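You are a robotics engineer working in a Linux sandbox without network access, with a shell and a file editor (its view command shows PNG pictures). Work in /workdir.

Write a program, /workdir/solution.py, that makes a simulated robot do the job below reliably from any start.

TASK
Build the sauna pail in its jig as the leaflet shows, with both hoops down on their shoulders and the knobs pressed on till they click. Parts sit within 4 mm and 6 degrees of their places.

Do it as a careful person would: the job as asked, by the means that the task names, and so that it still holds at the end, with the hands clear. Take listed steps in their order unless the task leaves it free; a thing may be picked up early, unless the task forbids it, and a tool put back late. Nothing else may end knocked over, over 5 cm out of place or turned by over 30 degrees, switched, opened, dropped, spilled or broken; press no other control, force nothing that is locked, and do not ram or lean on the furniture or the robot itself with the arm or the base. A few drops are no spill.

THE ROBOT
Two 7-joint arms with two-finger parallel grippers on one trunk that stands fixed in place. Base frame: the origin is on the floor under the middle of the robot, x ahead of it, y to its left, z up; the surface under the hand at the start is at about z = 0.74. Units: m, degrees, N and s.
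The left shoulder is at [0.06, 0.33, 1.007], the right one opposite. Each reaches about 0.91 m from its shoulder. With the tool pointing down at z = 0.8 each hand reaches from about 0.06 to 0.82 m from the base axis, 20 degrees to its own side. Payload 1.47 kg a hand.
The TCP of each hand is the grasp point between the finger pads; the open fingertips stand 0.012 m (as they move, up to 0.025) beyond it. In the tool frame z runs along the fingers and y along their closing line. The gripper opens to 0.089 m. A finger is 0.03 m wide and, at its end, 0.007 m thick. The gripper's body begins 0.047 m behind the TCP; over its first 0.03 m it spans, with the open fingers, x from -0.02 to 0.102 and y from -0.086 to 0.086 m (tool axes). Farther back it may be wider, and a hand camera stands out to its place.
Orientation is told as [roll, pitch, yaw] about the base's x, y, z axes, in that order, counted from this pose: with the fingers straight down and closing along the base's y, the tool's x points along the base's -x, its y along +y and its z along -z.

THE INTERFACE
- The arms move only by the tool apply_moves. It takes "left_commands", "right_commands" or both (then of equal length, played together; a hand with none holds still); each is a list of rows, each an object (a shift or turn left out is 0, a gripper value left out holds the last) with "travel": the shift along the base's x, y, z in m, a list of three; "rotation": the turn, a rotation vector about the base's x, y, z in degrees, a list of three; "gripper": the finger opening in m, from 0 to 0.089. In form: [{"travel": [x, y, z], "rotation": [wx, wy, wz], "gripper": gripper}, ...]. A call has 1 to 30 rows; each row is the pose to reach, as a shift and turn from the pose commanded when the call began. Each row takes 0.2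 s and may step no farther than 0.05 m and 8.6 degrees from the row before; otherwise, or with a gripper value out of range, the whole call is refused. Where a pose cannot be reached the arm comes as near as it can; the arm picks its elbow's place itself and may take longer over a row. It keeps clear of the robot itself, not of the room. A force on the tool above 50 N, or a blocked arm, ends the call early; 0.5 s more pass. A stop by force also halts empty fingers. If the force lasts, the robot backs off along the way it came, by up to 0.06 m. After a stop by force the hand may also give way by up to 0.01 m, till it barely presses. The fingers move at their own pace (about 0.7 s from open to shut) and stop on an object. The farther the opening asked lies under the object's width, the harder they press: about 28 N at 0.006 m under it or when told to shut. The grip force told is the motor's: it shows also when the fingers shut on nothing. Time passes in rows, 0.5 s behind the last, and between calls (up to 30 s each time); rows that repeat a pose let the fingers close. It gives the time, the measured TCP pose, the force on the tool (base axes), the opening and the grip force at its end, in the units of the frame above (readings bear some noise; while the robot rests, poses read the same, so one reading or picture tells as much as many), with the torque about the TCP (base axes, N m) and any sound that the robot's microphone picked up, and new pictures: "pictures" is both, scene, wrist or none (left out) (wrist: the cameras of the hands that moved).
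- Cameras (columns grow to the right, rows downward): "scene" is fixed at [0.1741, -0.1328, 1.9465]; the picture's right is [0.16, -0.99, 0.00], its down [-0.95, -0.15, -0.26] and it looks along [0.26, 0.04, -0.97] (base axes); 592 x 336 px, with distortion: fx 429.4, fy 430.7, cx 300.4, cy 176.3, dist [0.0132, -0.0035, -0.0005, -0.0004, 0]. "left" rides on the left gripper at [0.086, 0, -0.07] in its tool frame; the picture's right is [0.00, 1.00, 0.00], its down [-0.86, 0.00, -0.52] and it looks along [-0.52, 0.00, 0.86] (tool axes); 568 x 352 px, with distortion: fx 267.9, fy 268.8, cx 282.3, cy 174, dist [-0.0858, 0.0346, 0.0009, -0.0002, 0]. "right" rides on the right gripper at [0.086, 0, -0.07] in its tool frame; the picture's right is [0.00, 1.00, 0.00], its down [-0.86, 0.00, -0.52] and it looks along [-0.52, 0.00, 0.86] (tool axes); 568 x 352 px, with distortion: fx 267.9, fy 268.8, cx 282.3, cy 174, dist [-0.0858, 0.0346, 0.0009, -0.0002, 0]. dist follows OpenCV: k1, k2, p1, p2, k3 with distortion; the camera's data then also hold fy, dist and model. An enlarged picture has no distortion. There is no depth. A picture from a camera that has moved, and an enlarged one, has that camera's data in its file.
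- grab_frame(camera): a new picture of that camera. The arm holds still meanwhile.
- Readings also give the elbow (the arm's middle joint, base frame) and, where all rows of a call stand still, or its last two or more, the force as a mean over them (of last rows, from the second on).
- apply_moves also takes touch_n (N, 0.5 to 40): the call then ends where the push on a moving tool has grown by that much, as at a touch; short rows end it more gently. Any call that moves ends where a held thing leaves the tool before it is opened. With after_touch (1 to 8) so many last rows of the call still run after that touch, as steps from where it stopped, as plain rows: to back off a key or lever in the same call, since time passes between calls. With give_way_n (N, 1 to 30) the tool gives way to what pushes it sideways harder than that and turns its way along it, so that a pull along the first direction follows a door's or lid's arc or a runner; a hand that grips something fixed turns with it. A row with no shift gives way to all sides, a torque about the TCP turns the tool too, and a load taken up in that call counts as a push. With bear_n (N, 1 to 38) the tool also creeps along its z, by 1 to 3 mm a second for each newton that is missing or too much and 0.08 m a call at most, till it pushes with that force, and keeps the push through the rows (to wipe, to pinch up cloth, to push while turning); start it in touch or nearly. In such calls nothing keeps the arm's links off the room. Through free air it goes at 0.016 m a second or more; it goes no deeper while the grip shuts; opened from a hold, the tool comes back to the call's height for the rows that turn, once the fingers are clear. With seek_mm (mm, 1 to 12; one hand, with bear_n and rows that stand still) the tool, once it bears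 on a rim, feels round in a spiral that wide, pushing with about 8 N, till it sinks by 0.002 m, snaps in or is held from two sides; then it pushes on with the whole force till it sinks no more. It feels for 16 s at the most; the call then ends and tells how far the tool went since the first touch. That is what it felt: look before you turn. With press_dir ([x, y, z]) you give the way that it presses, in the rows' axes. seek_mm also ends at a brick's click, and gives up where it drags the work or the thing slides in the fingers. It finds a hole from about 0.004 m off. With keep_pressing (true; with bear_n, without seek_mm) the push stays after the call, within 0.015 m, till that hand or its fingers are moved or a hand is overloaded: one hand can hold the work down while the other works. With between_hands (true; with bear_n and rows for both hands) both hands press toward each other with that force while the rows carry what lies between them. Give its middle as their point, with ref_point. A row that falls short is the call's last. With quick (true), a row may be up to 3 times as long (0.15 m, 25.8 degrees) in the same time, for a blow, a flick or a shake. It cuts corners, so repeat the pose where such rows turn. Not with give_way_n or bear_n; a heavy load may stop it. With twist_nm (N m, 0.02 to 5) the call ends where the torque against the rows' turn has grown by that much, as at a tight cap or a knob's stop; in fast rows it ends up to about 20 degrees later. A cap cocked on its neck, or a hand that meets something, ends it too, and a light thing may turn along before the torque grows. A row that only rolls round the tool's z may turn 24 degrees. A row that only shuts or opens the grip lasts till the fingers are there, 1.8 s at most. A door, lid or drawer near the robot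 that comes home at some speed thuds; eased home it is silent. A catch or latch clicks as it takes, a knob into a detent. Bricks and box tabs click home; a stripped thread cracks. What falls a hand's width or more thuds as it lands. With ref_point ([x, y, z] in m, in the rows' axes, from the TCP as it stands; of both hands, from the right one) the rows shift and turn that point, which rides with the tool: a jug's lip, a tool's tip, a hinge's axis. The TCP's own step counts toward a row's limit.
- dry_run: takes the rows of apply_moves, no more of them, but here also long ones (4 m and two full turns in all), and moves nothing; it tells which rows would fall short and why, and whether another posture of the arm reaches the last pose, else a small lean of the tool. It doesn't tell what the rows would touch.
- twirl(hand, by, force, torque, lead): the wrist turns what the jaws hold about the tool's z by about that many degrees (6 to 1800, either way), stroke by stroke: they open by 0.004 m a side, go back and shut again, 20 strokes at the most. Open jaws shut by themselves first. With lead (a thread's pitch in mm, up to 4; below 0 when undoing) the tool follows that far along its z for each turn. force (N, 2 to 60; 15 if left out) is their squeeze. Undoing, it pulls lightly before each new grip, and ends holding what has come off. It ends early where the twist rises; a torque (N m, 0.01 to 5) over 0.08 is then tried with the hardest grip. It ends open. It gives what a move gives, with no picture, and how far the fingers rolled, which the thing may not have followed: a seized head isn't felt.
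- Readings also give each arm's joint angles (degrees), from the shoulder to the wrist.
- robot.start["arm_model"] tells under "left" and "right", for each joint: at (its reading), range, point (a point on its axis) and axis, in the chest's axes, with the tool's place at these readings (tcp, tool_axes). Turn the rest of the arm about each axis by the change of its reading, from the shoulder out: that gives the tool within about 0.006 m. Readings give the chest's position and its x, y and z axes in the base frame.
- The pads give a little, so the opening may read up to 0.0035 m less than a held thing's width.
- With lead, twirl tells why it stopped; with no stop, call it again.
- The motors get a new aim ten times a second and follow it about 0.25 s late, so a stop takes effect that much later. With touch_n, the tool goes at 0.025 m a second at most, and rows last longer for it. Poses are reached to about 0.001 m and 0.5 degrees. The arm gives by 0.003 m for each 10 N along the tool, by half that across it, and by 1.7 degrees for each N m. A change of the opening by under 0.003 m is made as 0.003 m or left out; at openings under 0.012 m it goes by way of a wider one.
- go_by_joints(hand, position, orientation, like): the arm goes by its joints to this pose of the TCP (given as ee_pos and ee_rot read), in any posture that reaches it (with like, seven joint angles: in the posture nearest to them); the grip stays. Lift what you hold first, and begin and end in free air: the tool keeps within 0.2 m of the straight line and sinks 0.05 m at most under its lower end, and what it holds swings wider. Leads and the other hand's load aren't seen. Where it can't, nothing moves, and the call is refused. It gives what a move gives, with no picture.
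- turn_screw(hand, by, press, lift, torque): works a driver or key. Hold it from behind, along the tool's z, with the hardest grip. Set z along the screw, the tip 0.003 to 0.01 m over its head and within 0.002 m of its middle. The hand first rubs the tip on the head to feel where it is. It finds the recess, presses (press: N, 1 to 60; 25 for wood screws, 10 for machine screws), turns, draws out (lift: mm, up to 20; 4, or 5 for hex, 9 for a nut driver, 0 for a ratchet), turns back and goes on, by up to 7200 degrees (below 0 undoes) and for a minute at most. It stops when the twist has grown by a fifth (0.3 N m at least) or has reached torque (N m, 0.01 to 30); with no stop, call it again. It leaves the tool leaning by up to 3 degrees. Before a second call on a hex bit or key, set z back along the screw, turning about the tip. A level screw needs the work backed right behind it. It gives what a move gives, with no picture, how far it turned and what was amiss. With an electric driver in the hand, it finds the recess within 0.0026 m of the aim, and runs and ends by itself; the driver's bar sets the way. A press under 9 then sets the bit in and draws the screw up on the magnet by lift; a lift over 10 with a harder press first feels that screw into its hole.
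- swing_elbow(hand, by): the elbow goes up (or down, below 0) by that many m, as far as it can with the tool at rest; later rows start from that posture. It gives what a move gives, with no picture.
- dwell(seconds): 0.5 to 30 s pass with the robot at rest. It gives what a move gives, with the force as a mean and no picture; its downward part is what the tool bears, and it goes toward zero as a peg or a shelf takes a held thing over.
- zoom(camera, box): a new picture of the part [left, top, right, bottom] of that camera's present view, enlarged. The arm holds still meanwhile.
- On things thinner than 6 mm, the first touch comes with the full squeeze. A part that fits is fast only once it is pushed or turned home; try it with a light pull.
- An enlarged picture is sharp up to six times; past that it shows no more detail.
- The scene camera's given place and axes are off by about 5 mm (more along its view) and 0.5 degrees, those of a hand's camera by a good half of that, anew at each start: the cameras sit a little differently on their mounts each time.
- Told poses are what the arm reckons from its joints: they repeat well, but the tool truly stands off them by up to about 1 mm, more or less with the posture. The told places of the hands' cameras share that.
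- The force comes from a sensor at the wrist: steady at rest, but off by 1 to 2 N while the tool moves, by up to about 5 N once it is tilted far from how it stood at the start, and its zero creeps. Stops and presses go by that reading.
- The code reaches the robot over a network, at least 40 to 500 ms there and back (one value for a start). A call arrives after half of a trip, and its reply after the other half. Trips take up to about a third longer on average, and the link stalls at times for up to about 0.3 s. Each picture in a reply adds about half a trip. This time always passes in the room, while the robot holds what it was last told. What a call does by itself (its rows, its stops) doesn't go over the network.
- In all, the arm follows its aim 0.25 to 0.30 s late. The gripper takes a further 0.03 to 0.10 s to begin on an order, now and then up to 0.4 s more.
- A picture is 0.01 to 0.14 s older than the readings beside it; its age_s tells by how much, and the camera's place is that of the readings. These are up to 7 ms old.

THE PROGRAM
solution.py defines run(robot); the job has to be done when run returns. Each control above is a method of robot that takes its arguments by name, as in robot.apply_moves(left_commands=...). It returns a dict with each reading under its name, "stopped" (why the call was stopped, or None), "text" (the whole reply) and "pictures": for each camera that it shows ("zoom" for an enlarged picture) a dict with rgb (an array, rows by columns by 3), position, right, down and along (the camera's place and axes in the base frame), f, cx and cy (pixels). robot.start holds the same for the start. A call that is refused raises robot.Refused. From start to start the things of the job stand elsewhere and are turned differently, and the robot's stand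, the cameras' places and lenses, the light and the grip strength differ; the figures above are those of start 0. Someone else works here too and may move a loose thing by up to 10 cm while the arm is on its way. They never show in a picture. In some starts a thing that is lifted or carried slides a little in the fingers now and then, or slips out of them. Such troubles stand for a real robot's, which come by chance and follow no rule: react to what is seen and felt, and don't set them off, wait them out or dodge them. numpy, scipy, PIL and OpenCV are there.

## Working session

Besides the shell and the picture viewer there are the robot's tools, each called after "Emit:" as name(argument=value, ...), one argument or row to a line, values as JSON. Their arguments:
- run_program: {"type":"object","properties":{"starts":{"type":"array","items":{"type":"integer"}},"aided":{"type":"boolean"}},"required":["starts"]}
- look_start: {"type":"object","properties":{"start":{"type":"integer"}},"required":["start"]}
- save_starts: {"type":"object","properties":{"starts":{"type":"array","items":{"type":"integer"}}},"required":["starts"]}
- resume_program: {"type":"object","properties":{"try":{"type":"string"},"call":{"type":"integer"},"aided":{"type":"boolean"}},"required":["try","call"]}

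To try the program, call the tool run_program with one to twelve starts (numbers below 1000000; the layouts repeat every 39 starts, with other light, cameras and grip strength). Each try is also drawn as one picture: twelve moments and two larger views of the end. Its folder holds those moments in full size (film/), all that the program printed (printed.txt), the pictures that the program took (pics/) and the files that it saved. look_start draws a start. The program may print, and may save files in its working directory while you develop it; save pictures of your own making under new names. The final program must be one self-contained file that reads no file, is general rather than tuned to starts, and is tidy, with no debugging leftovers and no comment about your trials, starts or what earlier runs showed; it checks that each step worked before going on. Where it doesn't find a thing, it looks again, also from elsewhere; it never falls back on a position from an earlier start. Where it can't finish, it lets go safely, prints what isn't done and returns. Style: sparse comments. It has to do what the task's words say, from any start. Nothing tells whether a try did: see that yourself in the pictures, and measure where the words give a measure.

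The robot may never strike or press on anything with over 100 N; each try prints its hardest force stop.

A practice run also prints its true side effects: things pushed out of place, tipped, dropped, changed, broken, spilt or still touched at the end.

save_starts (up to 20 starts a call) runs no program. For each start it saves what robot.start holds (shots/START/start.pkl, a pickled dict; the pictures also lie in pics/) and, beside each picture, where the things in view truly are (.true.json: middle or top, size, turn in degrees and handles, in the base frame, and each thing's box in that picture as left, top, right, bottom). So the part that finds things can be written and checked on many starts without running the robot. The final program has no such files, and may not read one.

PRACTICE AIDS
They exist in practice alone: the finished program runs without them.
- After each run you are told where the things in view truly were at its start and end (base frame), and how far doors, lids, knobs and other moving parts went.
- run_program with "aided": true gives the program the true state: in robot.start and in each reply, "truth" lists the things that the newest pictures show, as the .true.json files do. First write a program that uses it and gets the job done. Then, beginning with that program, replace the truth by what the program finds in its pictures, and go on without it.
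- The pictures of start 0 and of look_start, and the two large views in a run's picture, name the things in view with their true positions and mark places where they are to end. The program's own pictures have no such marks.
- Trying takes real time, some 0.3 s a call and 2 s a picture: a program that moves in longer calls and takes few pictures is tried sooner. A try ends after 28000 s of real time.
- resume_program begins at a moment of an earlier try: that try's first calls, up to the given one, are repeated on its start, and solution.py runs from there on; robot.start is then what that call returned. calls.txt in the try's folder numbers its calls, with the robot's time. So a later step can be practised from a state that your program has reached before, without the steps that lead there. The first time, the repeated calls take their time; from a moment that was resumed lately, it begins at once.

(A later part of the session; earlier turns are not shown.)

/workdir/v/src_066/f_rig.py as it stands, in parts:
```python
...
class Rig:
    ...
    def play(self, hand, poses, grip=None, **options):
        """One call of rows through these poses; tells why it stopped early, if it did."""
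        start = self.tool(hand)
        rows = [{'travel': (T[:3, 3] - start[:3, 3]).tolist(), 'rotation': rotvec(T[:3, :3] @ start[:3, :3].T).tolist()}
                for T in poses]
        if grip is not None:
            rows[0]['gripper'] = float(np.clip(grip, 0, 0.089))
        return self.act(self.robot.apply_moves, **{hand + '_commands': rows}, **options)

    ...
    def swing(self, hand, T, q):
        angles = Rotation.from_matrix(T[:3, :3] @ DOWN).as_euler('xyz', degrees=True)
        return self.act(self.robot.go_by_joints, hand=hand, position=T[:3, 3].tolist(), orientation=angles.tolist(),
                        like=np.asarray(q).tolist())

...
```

View /workdir/runs/066_start423/film.png

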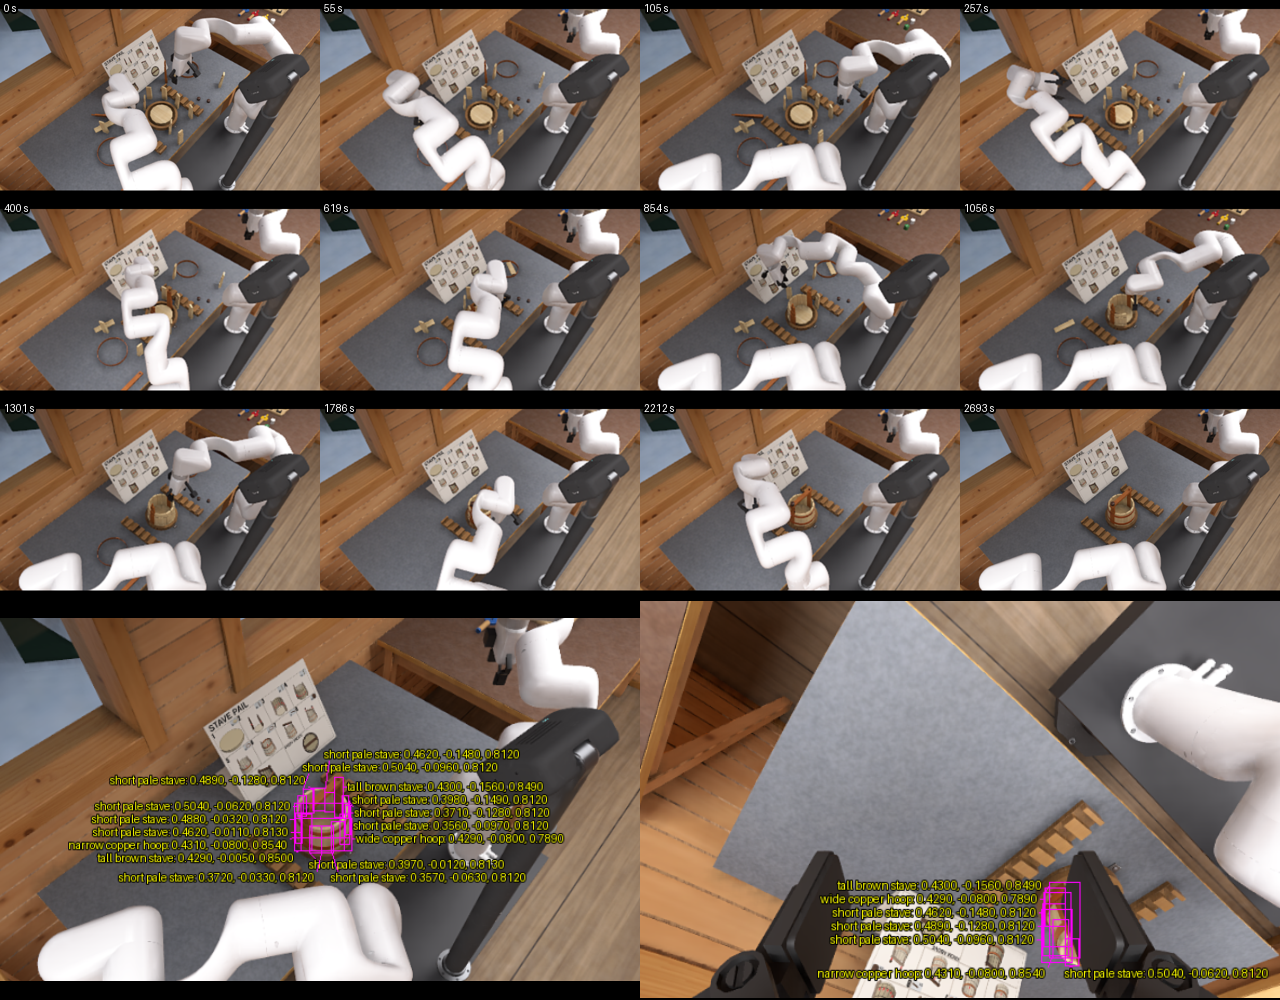

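```bash
cd /workdir && cat src/h_look.py src/i_hand.py
```

```text
# ---------------------------------------------------------------- getting about and looking round

# Eye and target of the left camera, from the jig; the right one takes their mirror images.
SURVEY = (((-0.30, 0.10, 0.38), (-0.05, 0.12)), ((-0.26, 0.45, 0.38), (-0.03, 0.38)), ((-0.08, 0.66, 0.38), (0, 0.36)),
          ((0.18, 0.48, 0.40), (0, 0.33)), ((-0.03, 0.30, 0.44), (0, 0.30)), ((0.19, 0.14, 0.40), (0, 0.14)),
          ((0.02, 0.00, 0.40), (0.12, 0.15)), ((-0.14, -0.06, 0.38), (-0.06, 0.20)))
SIDE = {'left': 1, 'right': -1}


class Looker:
    """Moves the arms through the free air above the table and keeps the scene up to date."""

    def __init__(self, robot):
        self.rig, self.scene = Rig(robot), Scene()
        self.parked, self.views = set(), []
        self.held = self.origin = None

    def rise(self, hand):
        """Takes the hand from wherever it is up to the free air."""
        rig = self.rig
        tool = rig.tool(hand)
        drop = tool[2, 3] - put(tool, self.outline(hand))[:, 2].min()
        if tool[2, 3] - drop < CEILING - 0.01:
            lane = Planner(rig.arm, self.scene).lane(hand, [tool], rig.joints(hand), self.outline(hand))
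            rig.move(hand, *(lane[0][1:] if lane else [pose([*tool[:2, 3], CEILING + drop], tool[:3, :3])]))

    def outline(self, hand):
        """The corners of the gripper and of what it holds, in the tool's frame."""
        corners = gripper(self.rig.opening(hand)).corners
        return np.r_[corners, put(self.held.T, self.held.solid.corners)] if self.held else corners

    def travel(self, hand, T, q, detours=3):
        for other in HANDS:
            if other != hand and other not in self.parked:
                self.park(other)
        self.rise(hand)
        self.swing(hand, T, q, detours)

    def swing(self, hand, T, q, detours=3):
        """By the joints to a pose in the free air, by way of higher ones where the hand would dip."""
        rig, arm = self.rig, self.rig.arm[hand]
        self.parked.discard(hand)
        postures = np.linspace(rig.joints(hand), q, 21)
        path = arm.forward(postures)[0]
        dips = CEILING - (path[:, 2, :3] @ self.outline(hand).T).min(1) - path[:, 2, 3]
        i = 3 + dips[3:-3].argmax()
        if dips[i] <= 0.035 or not detours:
            clock, stopped, i = rig.now['clock'], rig.swing(hand, T, q), 10
            if not stopped:
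                return
            if rig.now['clock'] > clock or not detours:
                raise Mishap(stopped)
        lane = Planner(rig.arm, self.scene).lane(hand, [path[i]], postures[i], self.outline(hand))
        if lane:
            self.swing(hand, lane[0][-1], lane[1], detours - 1)
        self.swing(hand, T, q, detours - 1 if lane else 0)

    def park(self, hand):
        T = pose([0.25, 0.6 * SIDE[hand], 1.15], rz(-40 * SIDE[hand]) @ DOWN)
        self.rise(hand)
        self.swing(hand, T, self.rig.arm[hand].postures(T)[0][0])
        self.parked.add(hand)

    def look(self, hand, eye, target):
        """Brings the hand's camera near the eye point, aimed at the target; tells whether it got there."""
        arm = self.rig.arm[hand]
        inward = unit((arm.point[0] - eye) * [1, 1, 0])
        ways = itertools.product((0, 0.04, 0.08, 0.12, 0.16, -0.04, -0.08, -0.12),
                                 (0, 20, -20, 45, -45, 80, -80, 120, -120, 180))
        tools = np.array([aimed(eye + pull * inward, target, roll)
                          for pull, roll in sorted(ways, key=lambda way: 1500 * abs(way[0]) + abs(way[1]))])
        for T, q, ok in zip(tools, *arm.postures(tools)):
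            corners = put(T, gripper(0.089).corners)
            apart = flat_distance(corners, arm.point[0]).min()
            if ok and arm.slack(q) > 10 and corners[:, 2].min() > CEILING - 0.009 and apart > 0.14:
                try:
                    self.travel(hand, T, q)
                except Mishap:
                    continue
                self.rig.rest()
                return True
        return False

    def find_jig(self):
        views = []
        for hand, eye, target in (('left', (0.33, 0, 1.25), (0.5, -0.07)), ('left', (0.5, 0.12, 1.22), (0.5, -0.07)),
                                  ('left', (0.4, 0.3, 1.25), (0.5, 0.25)), ('right', (0.4, -0.3, 1.25), (0.5, -0.3)),
                                  ('right', (0.55, -0.1, 1.2), (0.65, 0))):
            if self.look(hand, np.array(eye), (*target, TABLE)):
                views.append(self.rig.picture(hand))
            if len(views) > 1 and self.scene.find_jig(views):
                return
        raise Mishap('the jig was not found')

    def survey(self, turned, more=False):
        """Pictures from all round, afresh or in addition to the last ones. The first also set the cameras right."""
        rig, scene = self.rig, self.scene
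        first, centre = scene.outline is None, scene.jig[:3, 3]
        ring = centre + np.r_[circle(105, 0), circle(105, 32)] * MM
        self.views, close = self.views if more else [], []
        for hand in sorted(HANDS, key=lambda hand: hand in self.parked):
            mirror = np.array([1, SIDE[hand], 1])
            if rig.opening(hand) < 0.08:
                self.rise(hand)
                rig.grip(hand, 0.089)
            for k, (eye, target) in enumerate(SURVEY):
                target = np.array([*target, 0])
                if self.look(hand, centre + mirror * (target + rz(turned) @ (eye - target)), centre + mirror * target):
                    self.views.append(rig.picture(hand))
                    if first and k in (0, 5):
                        close.append(rig.picture(hand, ring))
            for angle in (-130, -40, 50, 140) if first else ():
                if self.look(hand, centre + mirror * (rz(angle) @ [0.13, 0, 0.365]), centre + 0.03 * UP):
                    close.append(rig.picture(hand, ring))
        scene.loose, cameras = [], list(rig.cameras.values())
        del scene.fixtures[3:]
        if first:
            scene.fit_jig(close, (6, 4, 3), cameras, 0)
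            scene.find_table(self.views)
        scene.find_racks(self.views)
        if first:
            scene.find_heading(close)
            scene.fit_jig(close + self.views, (3, 2, 1.5), cameras)
            for rack in scene.fixtures[3:]:
                refine([rack], scene.stage(self.views), (3, 3, 0, 0, 0, 2), (2, 1.5))
            scene.fit_jig(close + self.views, (1.5, 1), cameras)
        scene.find_leaflet(self.views)
        scene.measure_built(self.views, close=False)
        scene.find_parts(self.views)

    def glance(self, hand):
        """A wide picture; a mishap if it shows that things have moved."""
        self.rig.rest()
        view = self.rig.picture(hand)
        change = self.scene.changed(view)
        if change:
            raise Mishap(change)
        return view


# ---------------------------------------------------------------- handling parts

class Handler(Looker):
    """Picks parts up, measures how they sit in the fingers, and puts them down."""

    def enter(self, visit, lane):
        """Goes to the upper end of a lane; one that can't be got to is shunned from then on."""
        try:
            self.travel(visit.hand, lane[0][-1], lane[1])
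        except Mishap:
            if not self.held or self.holding():
                self.scene.blocked.append(visit.tool)
            raise

    def holding(self):
        return self.held and self.origin.grasp.holds(self.rig.opening(self.origin.hand))

    def approach(self, visit):
        """Brings the open hand to just short of a visit's pose, with a look on the way and one there."""
        _, back, top, _ = visit.empty[0]
        self.enter(visit, visit.empty)
        views = [self.glance(visit.hand)]
        self.rig.go(visit.hand, top, back, grip=max(visit.grasp.opening + 0.02, 0.035))
        return views + [self.glance(visit.hand)]

    def leave(self, visit):
        self.rig.go(visit.hand, *visit.empty[0][2:])

    def close_on(self, visit, *way):
        """Moves the fingers in round a part and shuts them."""
        rig, hand, tool = self.rig, visit.hand, way[-1]
        rig.arrive(hand, rig.arm[hand].eased(way[0] @ STAND_OFF), grip=visit.opening)
        rig.move(hand, *way, step=0.005, touch_n=5)
        if gap(rig.tool(hand), tool)[0] < 0.004:
            rig.arrive(hand, tool)
            rig.grip(hand, 0)
        print('  grip', rig.opening(hand), rig.force(hand), np.round(gap(rig.tool(hand), tool), 4))  # DEV
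        if not visit.grasp.holds(rig.opening(hand)):
            self.scene.blocked.append(tool)
            self.withdraw(hand, visit.opening)
            raise Mishap('the fingers missed a part')

    def withdraw(self, hand, opening):
        self.rig.grip(hand, max(opening, 0.013))
        self.rig.move(hand, self.rig.arm[hand].eased(self.rig.tool(hand) @ STAND_OFF), step=0.01)

    def aim(self, thing, visit):
        """Goes up to a loose part and gives the tool pose on it, or None if the plan doesn't stand a close look."""
        views, planned = self.approach(visit), thing.T
        self.scene.recheck(thing, views)
        tool = thing.T @ inv(planned) @ visit.tool
        print('  pick', round(thing.quality, 2), round(thing.cover, 2), np.round(gap(tool, visit.tool), 4))  # DEV
        self.note('pick', views[-1].stage(self.scene.things))  # DEV
        distance, angle = gap(tool, visit.tool)
        if thing.quality > 0.15 and thing.cover > 0.2 and distance < 0.005 and angle < 8:
            return tool
        self.leave(visit)
        if thing.quality < 0.2 or thing.cover < 0.2:
            raise Mishap(f'a {NAMES[thing.kind]} is not where it seemed to be')

    def pick(self, thing, visit, way_up):
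        """Takes the part as planned, and tells whether it did."""
        rig, scene, hand, tool = self.rig, self.scene, visit.hand, self.aim(thing, visit)
        if tool is None:
            return False
        self.close_on(visit, shifted(tool, max(0, scene.table - lowest(tool, gripper(visit.grasp.width))) * UP))
        scene.loose.remove(thing)
        self.held, self.origin = Thing(thing.kind, inv(visit.grasp.T)), visit
        rig.go(hand, rig.arm[hand].eased(shifted(tool, 0.03 * UP)), step=0.006)
        print('  way up', round(scene.inset(thing.middle), 3), (way_up[1] - visit.tool)[:3, 3].round(3))  # DEV
        rig.go(hand, *way_up)
        self.fault(hand)  # DEV
        return True

    def tool_for(self, T):
        """The tool pose that puts the held part at T, leaning where that is too high to reach."""
        return self.rig.arm[self.origin.hand].eased(T @ inv(self.held.T), T[:3, 3])

    def part_pose(self, hand):
        return self.rig.tool(hand) @ self.held.T

    def carry(self, visit, height):
        """Brings the held part to this height over its spot."""
        top, over = visit.loaded[0][2], self.tool_for(shifted(visit.spot, height * UP))
        self.enter(visit, visit.loaded)
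        self.rig.go(visit.hand, *([top, over] if top[2, 3] > over[2, 3] + 0.01 else [over]))

    def inspect(self, hand, *points):
        """Measures how the part sits in the fingers, where it may have slid or turned; gives the view."""
        rig, held = self.rig, self.held
        rig.rest()
        view = rig.picture(hand, np.concatenate([put(self.part_pose(hand), held.solid.corners), *points]))
        pads = view.tool @ pose(0.016 * UP)
        down = pads[:3, :3] @ unit(-pads[2, :3] * [1, 0, 1])

        def fitted(swing, slide):
            part = Thing(held.kind, shifted(pads @ pose(R=ry(swing)) @ inv(pads) @ view.tool @ held.T, slide * down))
            view.stage(self.scene.things + [part])
            part.quality = refine([part], [view], (2, 0.5, 2, 1, 3, 1), (3, 2, 1, 0.6), pads, most=200)
            return part.quality - 0.003 * abs(swing) - 0.03 * bool(slide), part

        T0 = held.T  # DEV
        for _ in range(3):
            guesses = [fitted(swing, slide) for slide in (0, 0.005, 0.01) for swing in (0, 8, -8)]
            if max(worth for worth, _ in guesses) < 0.36:
                guesses += [fitted(swing, slide) for slide in (0, 0.007) for swing in (15, -15, 22, -22)]
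            part = max(guesses, key=lambda guess: guess[0])[1]
            if part.quality < 0.21:
                self.note('badly', view)  # DEV
                rig.move(hand, rig.arm[hand].eased(shifted(rig.tool(hand), 0.1 * UP)), step=0.01)     # it may hang low
                raise Mishap(f'the {NAMES[held.kind]} does not sit in the fingers as it should')
            swung, held.T = gap(view.tool @ held.T, part.T)[1], inv(view.tool) @ part.T
            if swung < 2.5:
                break
        view.stage(self.scene.things + [part])
        d = inv(pads) @ part.T @ inv(view.tool @ T0) @ pads  # DEV
        print('  held', round(part.quality, 2), [g[1] for g in guesses].index(part), (d[:3, 3] / MM).round(1), rotvec(d[:3, :3]).round(1))  # DEV
        self.note('held', view)  # DEV
        return view

    def sight(self, view, targets, goal):
        """The goal, moved by as much as the things round it seem shifted from here."""
        copies = [Thing(thing.kind, thing.T) for thing in targets]
        view.stage([thing for thing in view.staged if thing not in targets] + copies)
        quality = refine(copies, [view], (1.5, 1.5, 0, 0, 0, 0.1), (2, 1, 0.6), goal, most=max(60, 600 // len(copies)))
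        print('  target', round(quality, 2), ((inv(goal) @ copies[0].T @ inv(targets[0].T) @ goal)[:3, 3] / MM).round(1))  # DEV
        self.note('target', view)  # DEV
        return copies[0].T @ inv(targets[0].T) @ goal if quality > 0.15 else goal

    def lower(self, hand, T, touch=4, step=0.0015):
        """Moves the held part to T, or till it touches; tells how far above T it ends."""
        self.rig.move(hand, self.tool_for(T), step=step, touch_n=touch)
        if not self.holding():
            raise Mishap(f'the {NAMES[self.held.kind]} slipped out')
        print('  lower', bool(self.rig.now['stopped']), ((inv(T) @ self.part_pose(hand))[:3, 3] / MM).round(1))  # DEV
        return self.part_pose(hand)[2, 3] - T[2, 3]

    def release(self, visit, T):
        thing, self.held = Thing(self.held.kind, T), None
        self.withdraw(visit.hand, visit.grasp.width + 0.008)
        return thing

    def set_down(self, visit):
        """Leaves the held part on whatever is at the spot. A stave only stays up if it is set down plumb."""
        self.carry(visit, 0.035)
        if self.held.kind in STAVES and tilt(visit.spot) < 3:
            self.inspect(visit.hand)
            self.rig.arrive(visit.hand, self.tool_for(shifted(visit.spot, 0.032 * UP)))
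        self.lower(visit.hand, shifted(visit.spot, -0.006 * UP), touch=2.5)
        return self.release(visit, visit.rest)

    def let_go(self):
        """After a mishap: puts back what is still held, and takes the hands up."""
        rig = self.rig
        if self.holding():
            hand = self.origin.hand
            try:
                self.set_down(self.origin)
            except Mishap:
                if self.holding():
                    drop = lowest(self.part_pose(hand), self.held.solid) - self.scene.table + 0.005
                    rig.move(hand, shifted(rig.tool(hand), -drop * UP), step=0.005, touch_n=3)
                    self.release(self.origin, None)
        self.held = None
        for hand in HANDS:
            self.rise(hand)

    def move_on(self, things, goals, shun=None, dearest=np.inf):
        """Takes one of these parts and gives the visit at a goal; None if it didn't get so far, False if it can't."""
        self.mark()  # DEV
        planner = Planner(self.rig.arm, self.scene, shun)
        choice = planner.choose(things, goals)
        if not choice or choice[0] > dearest:
            return False
        _, stops, thing, pick, place = choice
        print(thing.kind, 'stops', stops, pick.hand, thing.middle.round(3), 'tilt', round(tilt(thing.T)), 'tool', round(180 - tilt(pick.tool)), round(180 - tilt(place.tool)), 'w', round(pick.grasp.width / MM), round(pick.cost, 1), round(place.cost, 1), round(choice[0], 1), 'to', place.spot[:3, 3].round(3))  # DEV
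        if self.pick(thing, pick, planner.way_up(pick, thing)):
            if not stops:
                return place
            self.scene.loose.append(self.set_down(place))
            self.scene.loose[-1].quality = 0.4
            self.leave(place)

    def drag(self, things):
        """Slides one of these parts, under the fingertips, out of a tight spot; tells whether there was a way."""
        rig, planner = self.rig, Planner(self.rig.arm, self.scene)
        for thing in things:
            plan = planner.drag(thing)
            if plan:
                visit, tools = plan
                print('drag', thing.kind, visit.hand, (tools[-1] - tools[0])[:2, 3].round(3))  # DEV
                hand, tool = visit.hand, self.aim(thing, visit)
                if tool is not None:
                    rig.grip(hand, 0)
                    rig.move(hand, shifted(tool, 0.005 * UP), shifted(tool, -0.008 * UP), step=0.004, touch_n=3)
                    start = rig.tool(hand)
                    rig.move(hand, *[shifted(start, (T - tools[0])[:3, 3]) for T in tools[1:]],
                             step=0.004, bear_n=5, press_dir=[0, 0, -1])
                    thing.T = shifted(thing.T, (rig.tool(hand) - start)[:3, 3] * [1, 1, 0])
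                    rig.move(hand, rig.arm[hand].eased(shifted(rig.tool(hand), 0.06 * UP)), step=0.01)
                    rig.grip(hand, 0.06)
                    self.scene.follow(thing, [rig.picture(hand)])
                return True
        return False

    def make_room(self, things, goals):
        """Frees one of these parts, or moves a part that is in its way; tells whether something could be done."""
        if self.drag(things):
            return True
        for thing in things:
            others = Planner(self.rig.arm, self.scene).in_the_way(thing, goals)
            print('in the way of', thing.kind, [(t.kind, t.middle.round(2).tolist()) for t in others])  # DEV
            if others and (self.move_on(others, [], thing) is None or self.drag(others)):
                return True
        return False

    def rescue(self):
        """Sees to a fallen stave that the growing pail would shut in; tells whether it did."""
        scene = self.scene
        fallen = [thing for thing in scene.loose if thing.kind in STAVES and tilt(thing.T) > 20]
        ring = [Thing('short' if k % 7 else 'tall', scene.slot(k)) for k in range(14)]
        later = Planner(self.rig.arm, scene.variant(fallen + [t for t in scene.loose if t.kind not in STAVES], ring))
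        for thing in fallen:
            if thing.later_cost is None:
                choice = later.choose([thing], [])
                thing.later_cost = choice[3].cost if choice else np.inf
        awkward, lost = ([thing for thing in fallen if thing.later_cost >= cost] for cost in (2, np.inf))
        if awkward and self.move_on(awkward, [], dearest=20) is None:
            return True
        return bool(lost) and (self.move_on(lost, []) is None or self.make_room(lost, []))

    def fetch(self, kind, goals):
        """Gets a part of this kind into a hand that can fit it, and gives that hand's visit at a goal.

        What lies across the jig goes first.
        """
        scene = self.scene
        for _ in range(30):
            things, aims = [thing for thing in scene.loose if thing.kind == kind], goals
            across = scene.across_jig()
            if not things:
                raise Mishap(f'no {NAMES[kind]} is in sight')
            if across:
                things, aims = across, goals if len(across) == 1 and across[0] in things else []
            elif self.rescue():
                continue
            place = self.move_on(things, aims)
            if place:
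                return place
            if place is False and not self.make_room(things, aims):
                break
        raise Mishap(f'no way was found to bring a {NAMES[kind]} to the jig')
```

```bash
cd /workdir && ls runs/066_start423 && ls runs/066_start423/pics | wc -l; cat x20.py; awk '$2>1480 && $2<1900' runs/066_start423/calls.txt | tr '\n' ';' | sed 's/ s / /g; s/apply_moves/mv/g; s/go_by_joints/J/g'; cat src/f_rig.py
```

```text
calls.txt
film
film.png
pics
printed.txt
solution.py
630
# the picture before each survey
import glob,json,os,re,sys,numpy as np
from PIL import Image,ImageDraw
ims=[]
for r in sys.argv[1:]:
    fs=sorted(glob.glob(f'runs/{r}/pics/*.json'),key=lambda f:int(re.match(r'\d+',os.path.basename(f)).group()))
    P=[json.load(open(f)) for f in fs]
    pos=np.array([p['position']+p['along'] for p in P])
    first=[i for i in range(5,35) if 'zoom' not in fs[i]]
    calls=[l.split()[-1] for l in open(f'runs/{r}/calls.txt') if l[0].isdigit()]
    k=3;seq=[];
    idx=[j for j,c in enumerate(calls) if c in('grab_frame','zoom')]
    print(r,len(idx),len(fs)-3)
    sv=[calls[j]=='grab_frame' and calls[j-2]=='go_by_joints' and j+1<len(calls) and calls[j+1]=='go_by_joints' for j in idx]
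    last=0
    for n in range(30,len(idx)-6):
        if all(sv[n:n+5]):
            if n-last>8:
                f=fs[n+3-1];im=Image.open(f[:-4]+'png').convert('RGB').rotate(180);im.thumbnail((378,235));ImageDraw.Draw(im).text((4,4),r[-3:]+' '+os.path.basename(f)+f' call {idx[n-1]+1}',fill=(255,255,0));ims.append(im)
            last=n
out=Image.new('RGB',(378*4,235*((len(ims)+3)//4)))
for j,im in enumerate(ims): out.paste(im,(j%4*378,j//4*235))
out.save('/tmp/s.png');print(len(ims))
749 1482.0 mv;750 1484.8 J;751 1486.8 mv;752 1488.2 dwell;753 1488.4 grab_frame;754 1490.4 mv;755 1491.6 mv;756 1497.3 mv;757 1498.6 dwell;758 1498.9 zoom;759 1500.3 mv;760 1501.3 mv;761 1502.8 mv;762 1504.9 mv;763 1506.8 mv;764 1508.4 mv;765 1510.9 J;766 1512.2 dwell;767 1512.5 zoom;768 1517.8 J;769 1519.1 dwell;770 1519.4 zoom;771 1522.5 J;772 1523.8 dwell;773 1524.1 zoom;774 1530.2 J;775 1532.1 J;776 1533.4 dwell;777 1533.7 grab_frame;778 1536.5 mv;779 1537.8 dwell;780 1538.1 grab_frame;781 1540.0 mv;782 1543.0 mv;783 1544.9 mv;784 1546.0 mv;785 1547.5 mv;786 1549.5 mv;787 1553.6 mv;788 1556.8 J;789 1558.0 mv;790 1559.3 mv;791 1560.6 dwell;792 1560.9 zoom;793 1563.6 mv;794 1564.9 dwell;795 1565.2 zoom;796 1567.1 mv;797 1568.4 dwell;798 1568.7 zoom;799 1570.6 mv;800 1573.1 mv;801 1574.1 mv;802 1575.3 mv;803 1577.6 mv;804 1580.8 mv;805 1582.5 mv;806 1584.5 mv;807 1585.8 dwell;808 1586.2 grab_frame;809 1588.0 mv;810 1591.6 J;811 1593.8 J;812 1595.1 dwell;813 1595.3 grab_frame;814 1598.0 mv;815 1599.3 dwell;816 1599.5 grab_frame;817 1601.2 mv;818 1602.2 mv;819 1605.3 mv;820 1606.3 mv;821 1607.8 mv;822 1609.7 mv;823 1613.5 mv;824 1615.5 J;825 1616.6 mv;826 1617.6 mv;827 1618.9 dwell;828 1619.3 zoom;829 1621.6 mv;830 1622.7 mv;831 1626.8 mv;832 1628.0 mv;833 1630.1 mv;834 1631.4 dwell;835 1631.7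 grab_frame;836 1633.4 mv;837 1634.5 J;838 1635.8 dwell;839 1636.1 grab_frame;840 1638.0 mv;841 1639.3 dwell;842 1639.5 grab_frame;843 1641.2 mv;844 1643.5 mv;845 1646.4 mv;846 1647.7 mv;847 1648.9 mv;848 1650.2 mv;849 1651.4 mv;850 1652.7 mv;851 1654.3 mv;852 1658.2 J;853 1659.5 dwell;854 1659.8 grab_frame;855 1662.3 mv;856 1663.6 dwell;857 1663.9 grab_frame;858 1666.0 mv;859 1667.1 mv;860 1670.0 mv;861 1671.0 mv;862 1672.1 mv;863 1673.6 mv;864 1675.4 mv;865 1679.7 mv;866 1681.5 J;867 1683.1 mv;868 1687.8 J;869 1689.1 dwell;870 1689.4 grab_frame;871 1695.5 J;872 1696.8 dwell;873 1697.2 grab_frame;874 1699.7 J;875 1701.0 dwell;876 1701.3 grab_frame;877 1703.2 J;878 1704.5 dwell;879 1704.8 grab_frame;880 1709.0 J;881 1710.3 dwell;882 1710.6 grab_frame;883 1715.0 J;884 1716.3 dwell;885 1716.6 grab_frame;886 1720.2 J;887 1721.5 dwell;888 1721.8 grab_frame;889 1723.9 J;890 1725.2 dwell;891 1725.5 grab_frame;892 1727.1 mv;893 1731.4 J;894 1736.8 J;895 1738.1 dwell;896 1738.4 grab_frame;897 1744.7 J;898 1746.0 dwell;899 1746.3 grab_frame;900 1748.9 J;901 1750.2 dwell;902 1750.5 grab_frame;903 1752.4 J;904 1753.7 dwell;905 1754.0 grab_frame;906 1757.9 J;907 1759.2 dwell;908 1759.5 grab_frame;909 1763.7 J;910 1764.9 dwell;911 1765.2 grab_frame;912 1768.8 J;913 1770.1 dwell;914 1770.4 grab_frame;915 1772.6 J;916 1773.9 dwell;917 1774.2 grab_frame;918 1786.5 J;919 1787.8 dwell;920 1788.1 grab_frame;921 1794.3 J;922 1795.6 dwell;923 1795.9 grab_frame;924 1798.5 J;925 1799.8 dwell;926 1800.1 grab_frame;927 1802.0 J;928 1803.3 dwell;929 1803.6 grab_frame;930 1808.6 J;931 1809.8 dwell;932 1810.1 grab_frame;933 1815.0 J;934 1816.2 dwell;935 1816.6 grab_frame;936 1820.2 J;937 1821.5 dwell;938 1821.7 grab_frame;939 1824.6 J;940 1825.9 dwell;941 1826.2 grab_frame;942 1830.8 J;943 1836.1 J;944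 1837.4 dwell;945 1837.7 grab_frame;946 1843.8 J;947 1845.1 dwell;948 1845.3 grab_frame;949 1847.9 J;950 1849.2 dwell;951 1849.5 grab_frame;952 1851.4 J;953 1852.9 dwell;954 1853.2 grab_frame;955 1857.1 J;956 1858.4 dwell;957 1858.7 grab_frame;958 1862.8 J;959 1864.1 dwell;960 1864.3 grab_frame;961 1867.9 J;962 1869.2 dwell;963 1869.5 grab_frame;964 1871.7 J;965 1873.0 dwell;966 1873.3 grab_frame;967 1888.8 J;968 1890.0 dwell;969 1890.3 grab_frame;970 1896.4 J;971 1897.7 dwell;972 1898.0 grab_frame;

# ---------------------------------------------------------------- robot

class Rig:
    """The robot's controls, in terms of 4x4 tool poses."""

    def __init__(self, robot):
        self.robot, self.now, self.clicks = robot, robot.start, 0
        self.arm = {hand: Arm(robot.start, hand) for hand in HANDS}
        self.cameras = {name: Camera(name) for name in HANDS}

    def tool(self, hand):
        R = Rotation.from_euler('xyz', self.now[hand + '_ee_rot'], degrees=True).as_matrix()
        return pose(self.now[hand + '_ee_pos'], R @ DOWN)

    def joints(self, hand):
        return np.array(self.now[hand + '_joint angles'])

    def opening(self, hand):
        return self.now[hand + '_grip_width']

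    def force(self, hand):
        return np.array(self.now.get(hand + '_mean force') or self.now[hand + '_ft_force'])

    def call(self, control, **arguments):
        reply = control(**arguments)
        self.clicks += any(sound in str(reply.get('heard')) for sound in ('snap', 'click'))
        return reply

    def act(self, control, **arguments):
        """Tells why the call was stopped or refused, if it was."""
        try:
            self.now = self.call(control, **arguments)
        except self.robot.Refused as refusal:
            return str(refusal)
        return self.now['stopped']

    def rest(self):
        self.act(self.robot.dwell, seconds=0.5)

    def play(self, hand, poses, grip=None, **options):
        """One call of rows through these poses; tells why it stopped early, if it did."""
        start = self.tool(hand)
        rows = [{'travel': (T[:3, 3] - start[:3, 3]).tolist(), 'rotation': rotvec(T[:3, :3] @ start[:3, :3].T).tolist()}
                for T in poses]
        if grip is not None:
            rows[0]['gripper'] = float(np.clip(grip, 0, 0.089))
        return self.act(self.robot.apply_moves, **{hand + '_commands': rows}, **options)

    def move(self, hand, *corners, step=0.03, **options):
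        """Straight from corner to corner, with a pause at each so that none is cut."""
        poses, last = [], self.tool(hand)
        for T in corners:
            if gap(last, T)[0] > 0.002 or T is corners[-1]:
                poses += polyline([last, T], step, 7.0)[1:] + [T] * (T is not corners[-1] and step > 0.01)
                last = T
        for first in range(0, len(poses), 30):
            stopped = self.play(hand, poses[first:first + 30], **options)
            if stopped:
                return stopped

    def go(self, hand, *corners, **options):
        stopped = self.move(hand, *corners, **options)
        if stopped or gap(self.tool(hand), corners[-1])[0] > 0.006:
            raise Mishap(stopped or 'the arm fell short')

    def arrive(self, hand, T, **options):
        """Goes to a pose and corrects what is left over."""
        self.go(hand, T, T.copy(), **options)
        distance, angle = gap(self.tool(hand), T)
        if distance > 0.5 * MM or angle > 0.35:
            self.go(hand, T, T.copy())

    def press(self, hand, T, force):
        """Pushes down toward T till it clicks or bears this force, and eases off. Tells whether it clicked.

        The arm gives sideways under load, so each small step also steers back to the plumb line.
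        """
        clicks, idle = self.clicks, self.force(hand)[2]

        def step(rise):
            return self.play(hand, [pose([*T[:2, 3], self.tool(hand)[2, 3] + rise], T[:3, :3])] * 2)

        self.move(hand, T, step=0.001, touch_n=4)
        for _ in range(30):
            print('   ', ((self.tool(hand) - T)[:3, 3] / MM).round(1), self.force(hand), self.opening(hand), self.now.get('heard'))  # DEV
            enough = self.clicks > clicks or self.force(hand)[2] - idle > force or self.tool(hand)[2, 3] < T[2, 3]
            if enough or step(-0.0025):
                break
        for _ in range(15):
            if self.force(hand)[2] - idle > 2.5:
                step(0.006)
        return self.clicks > clicks

    def grip(self, hand, opening):
        self.play(hand, [self.tool(hand)], grip=opening)

    def swing(self, hand, T, q):
        angles = Rotation.from_matrix(T[:3, :3] @ DOWN).as_euler('xyz', degrees=True)
        return self.act(self.robot.go_by_joints, hand=hand, position=T[:3, 3].tolist(), orientation=angles.tolist(),
                        like=np.asarray(q).tolist())

    def view(self, name, picture):
        return View(picture, self.cameras[name], self.tool(name), self.opening(name))

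    def picture(self, name, points=None, most=6.0):
        """A new view; with points, enlarged to what they span."""
        camera = self.cameras[name]
        if points is not None:
            uv = camera.raw_pixels(self.tool(name), points)
            low, high = np.maximum(uv.min(0) - 8, 0), np.minimum(uv.max(0) + 8, camera.size)
            half = camera.size / 2 * max(((high - low) / camera.size).max(), 1 / most)
            if half[0] < 0.42 * camera.size[0]:
                middle = np.clip((low + high) / 2, half, camera.size - half)
                part = np.r_[middle - half, middle + half].round().astype(int).tolist()
                return self.view(name, self.call(self.robot.zoom, camera=name, box=part)['pictures']['zoom'])
        return self.view(name, self.call(self.robot.grab_frame, camera=name)['pictures'][name])


def polyline(corners, step, degrees):
    poses = [corners[0]]
    for A, B in zip(corners, corners[1:]):
        distance, angle = gap(A, B)
        n = int(np.ceil(max(distance / step, angle / degrees, 1e-6)))
        poses += [blend(A, B, (i + 1) / n) for i in range(n)]
    return poses


def aimed(eye, target, roll):
    """The tool pose that puts its camera at the eye, looking at the target."""
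    along = unit(np.asarray(target) - eye)
    right = unit(np.cross(UP, along + [1e-4, 0, 0]))
    right = unit(right - along * (right @ along))
    return pose(eye, np.array([right, np.cross(along, right), along]).T @ rz(roll)) @ inv(MOUNT)
```

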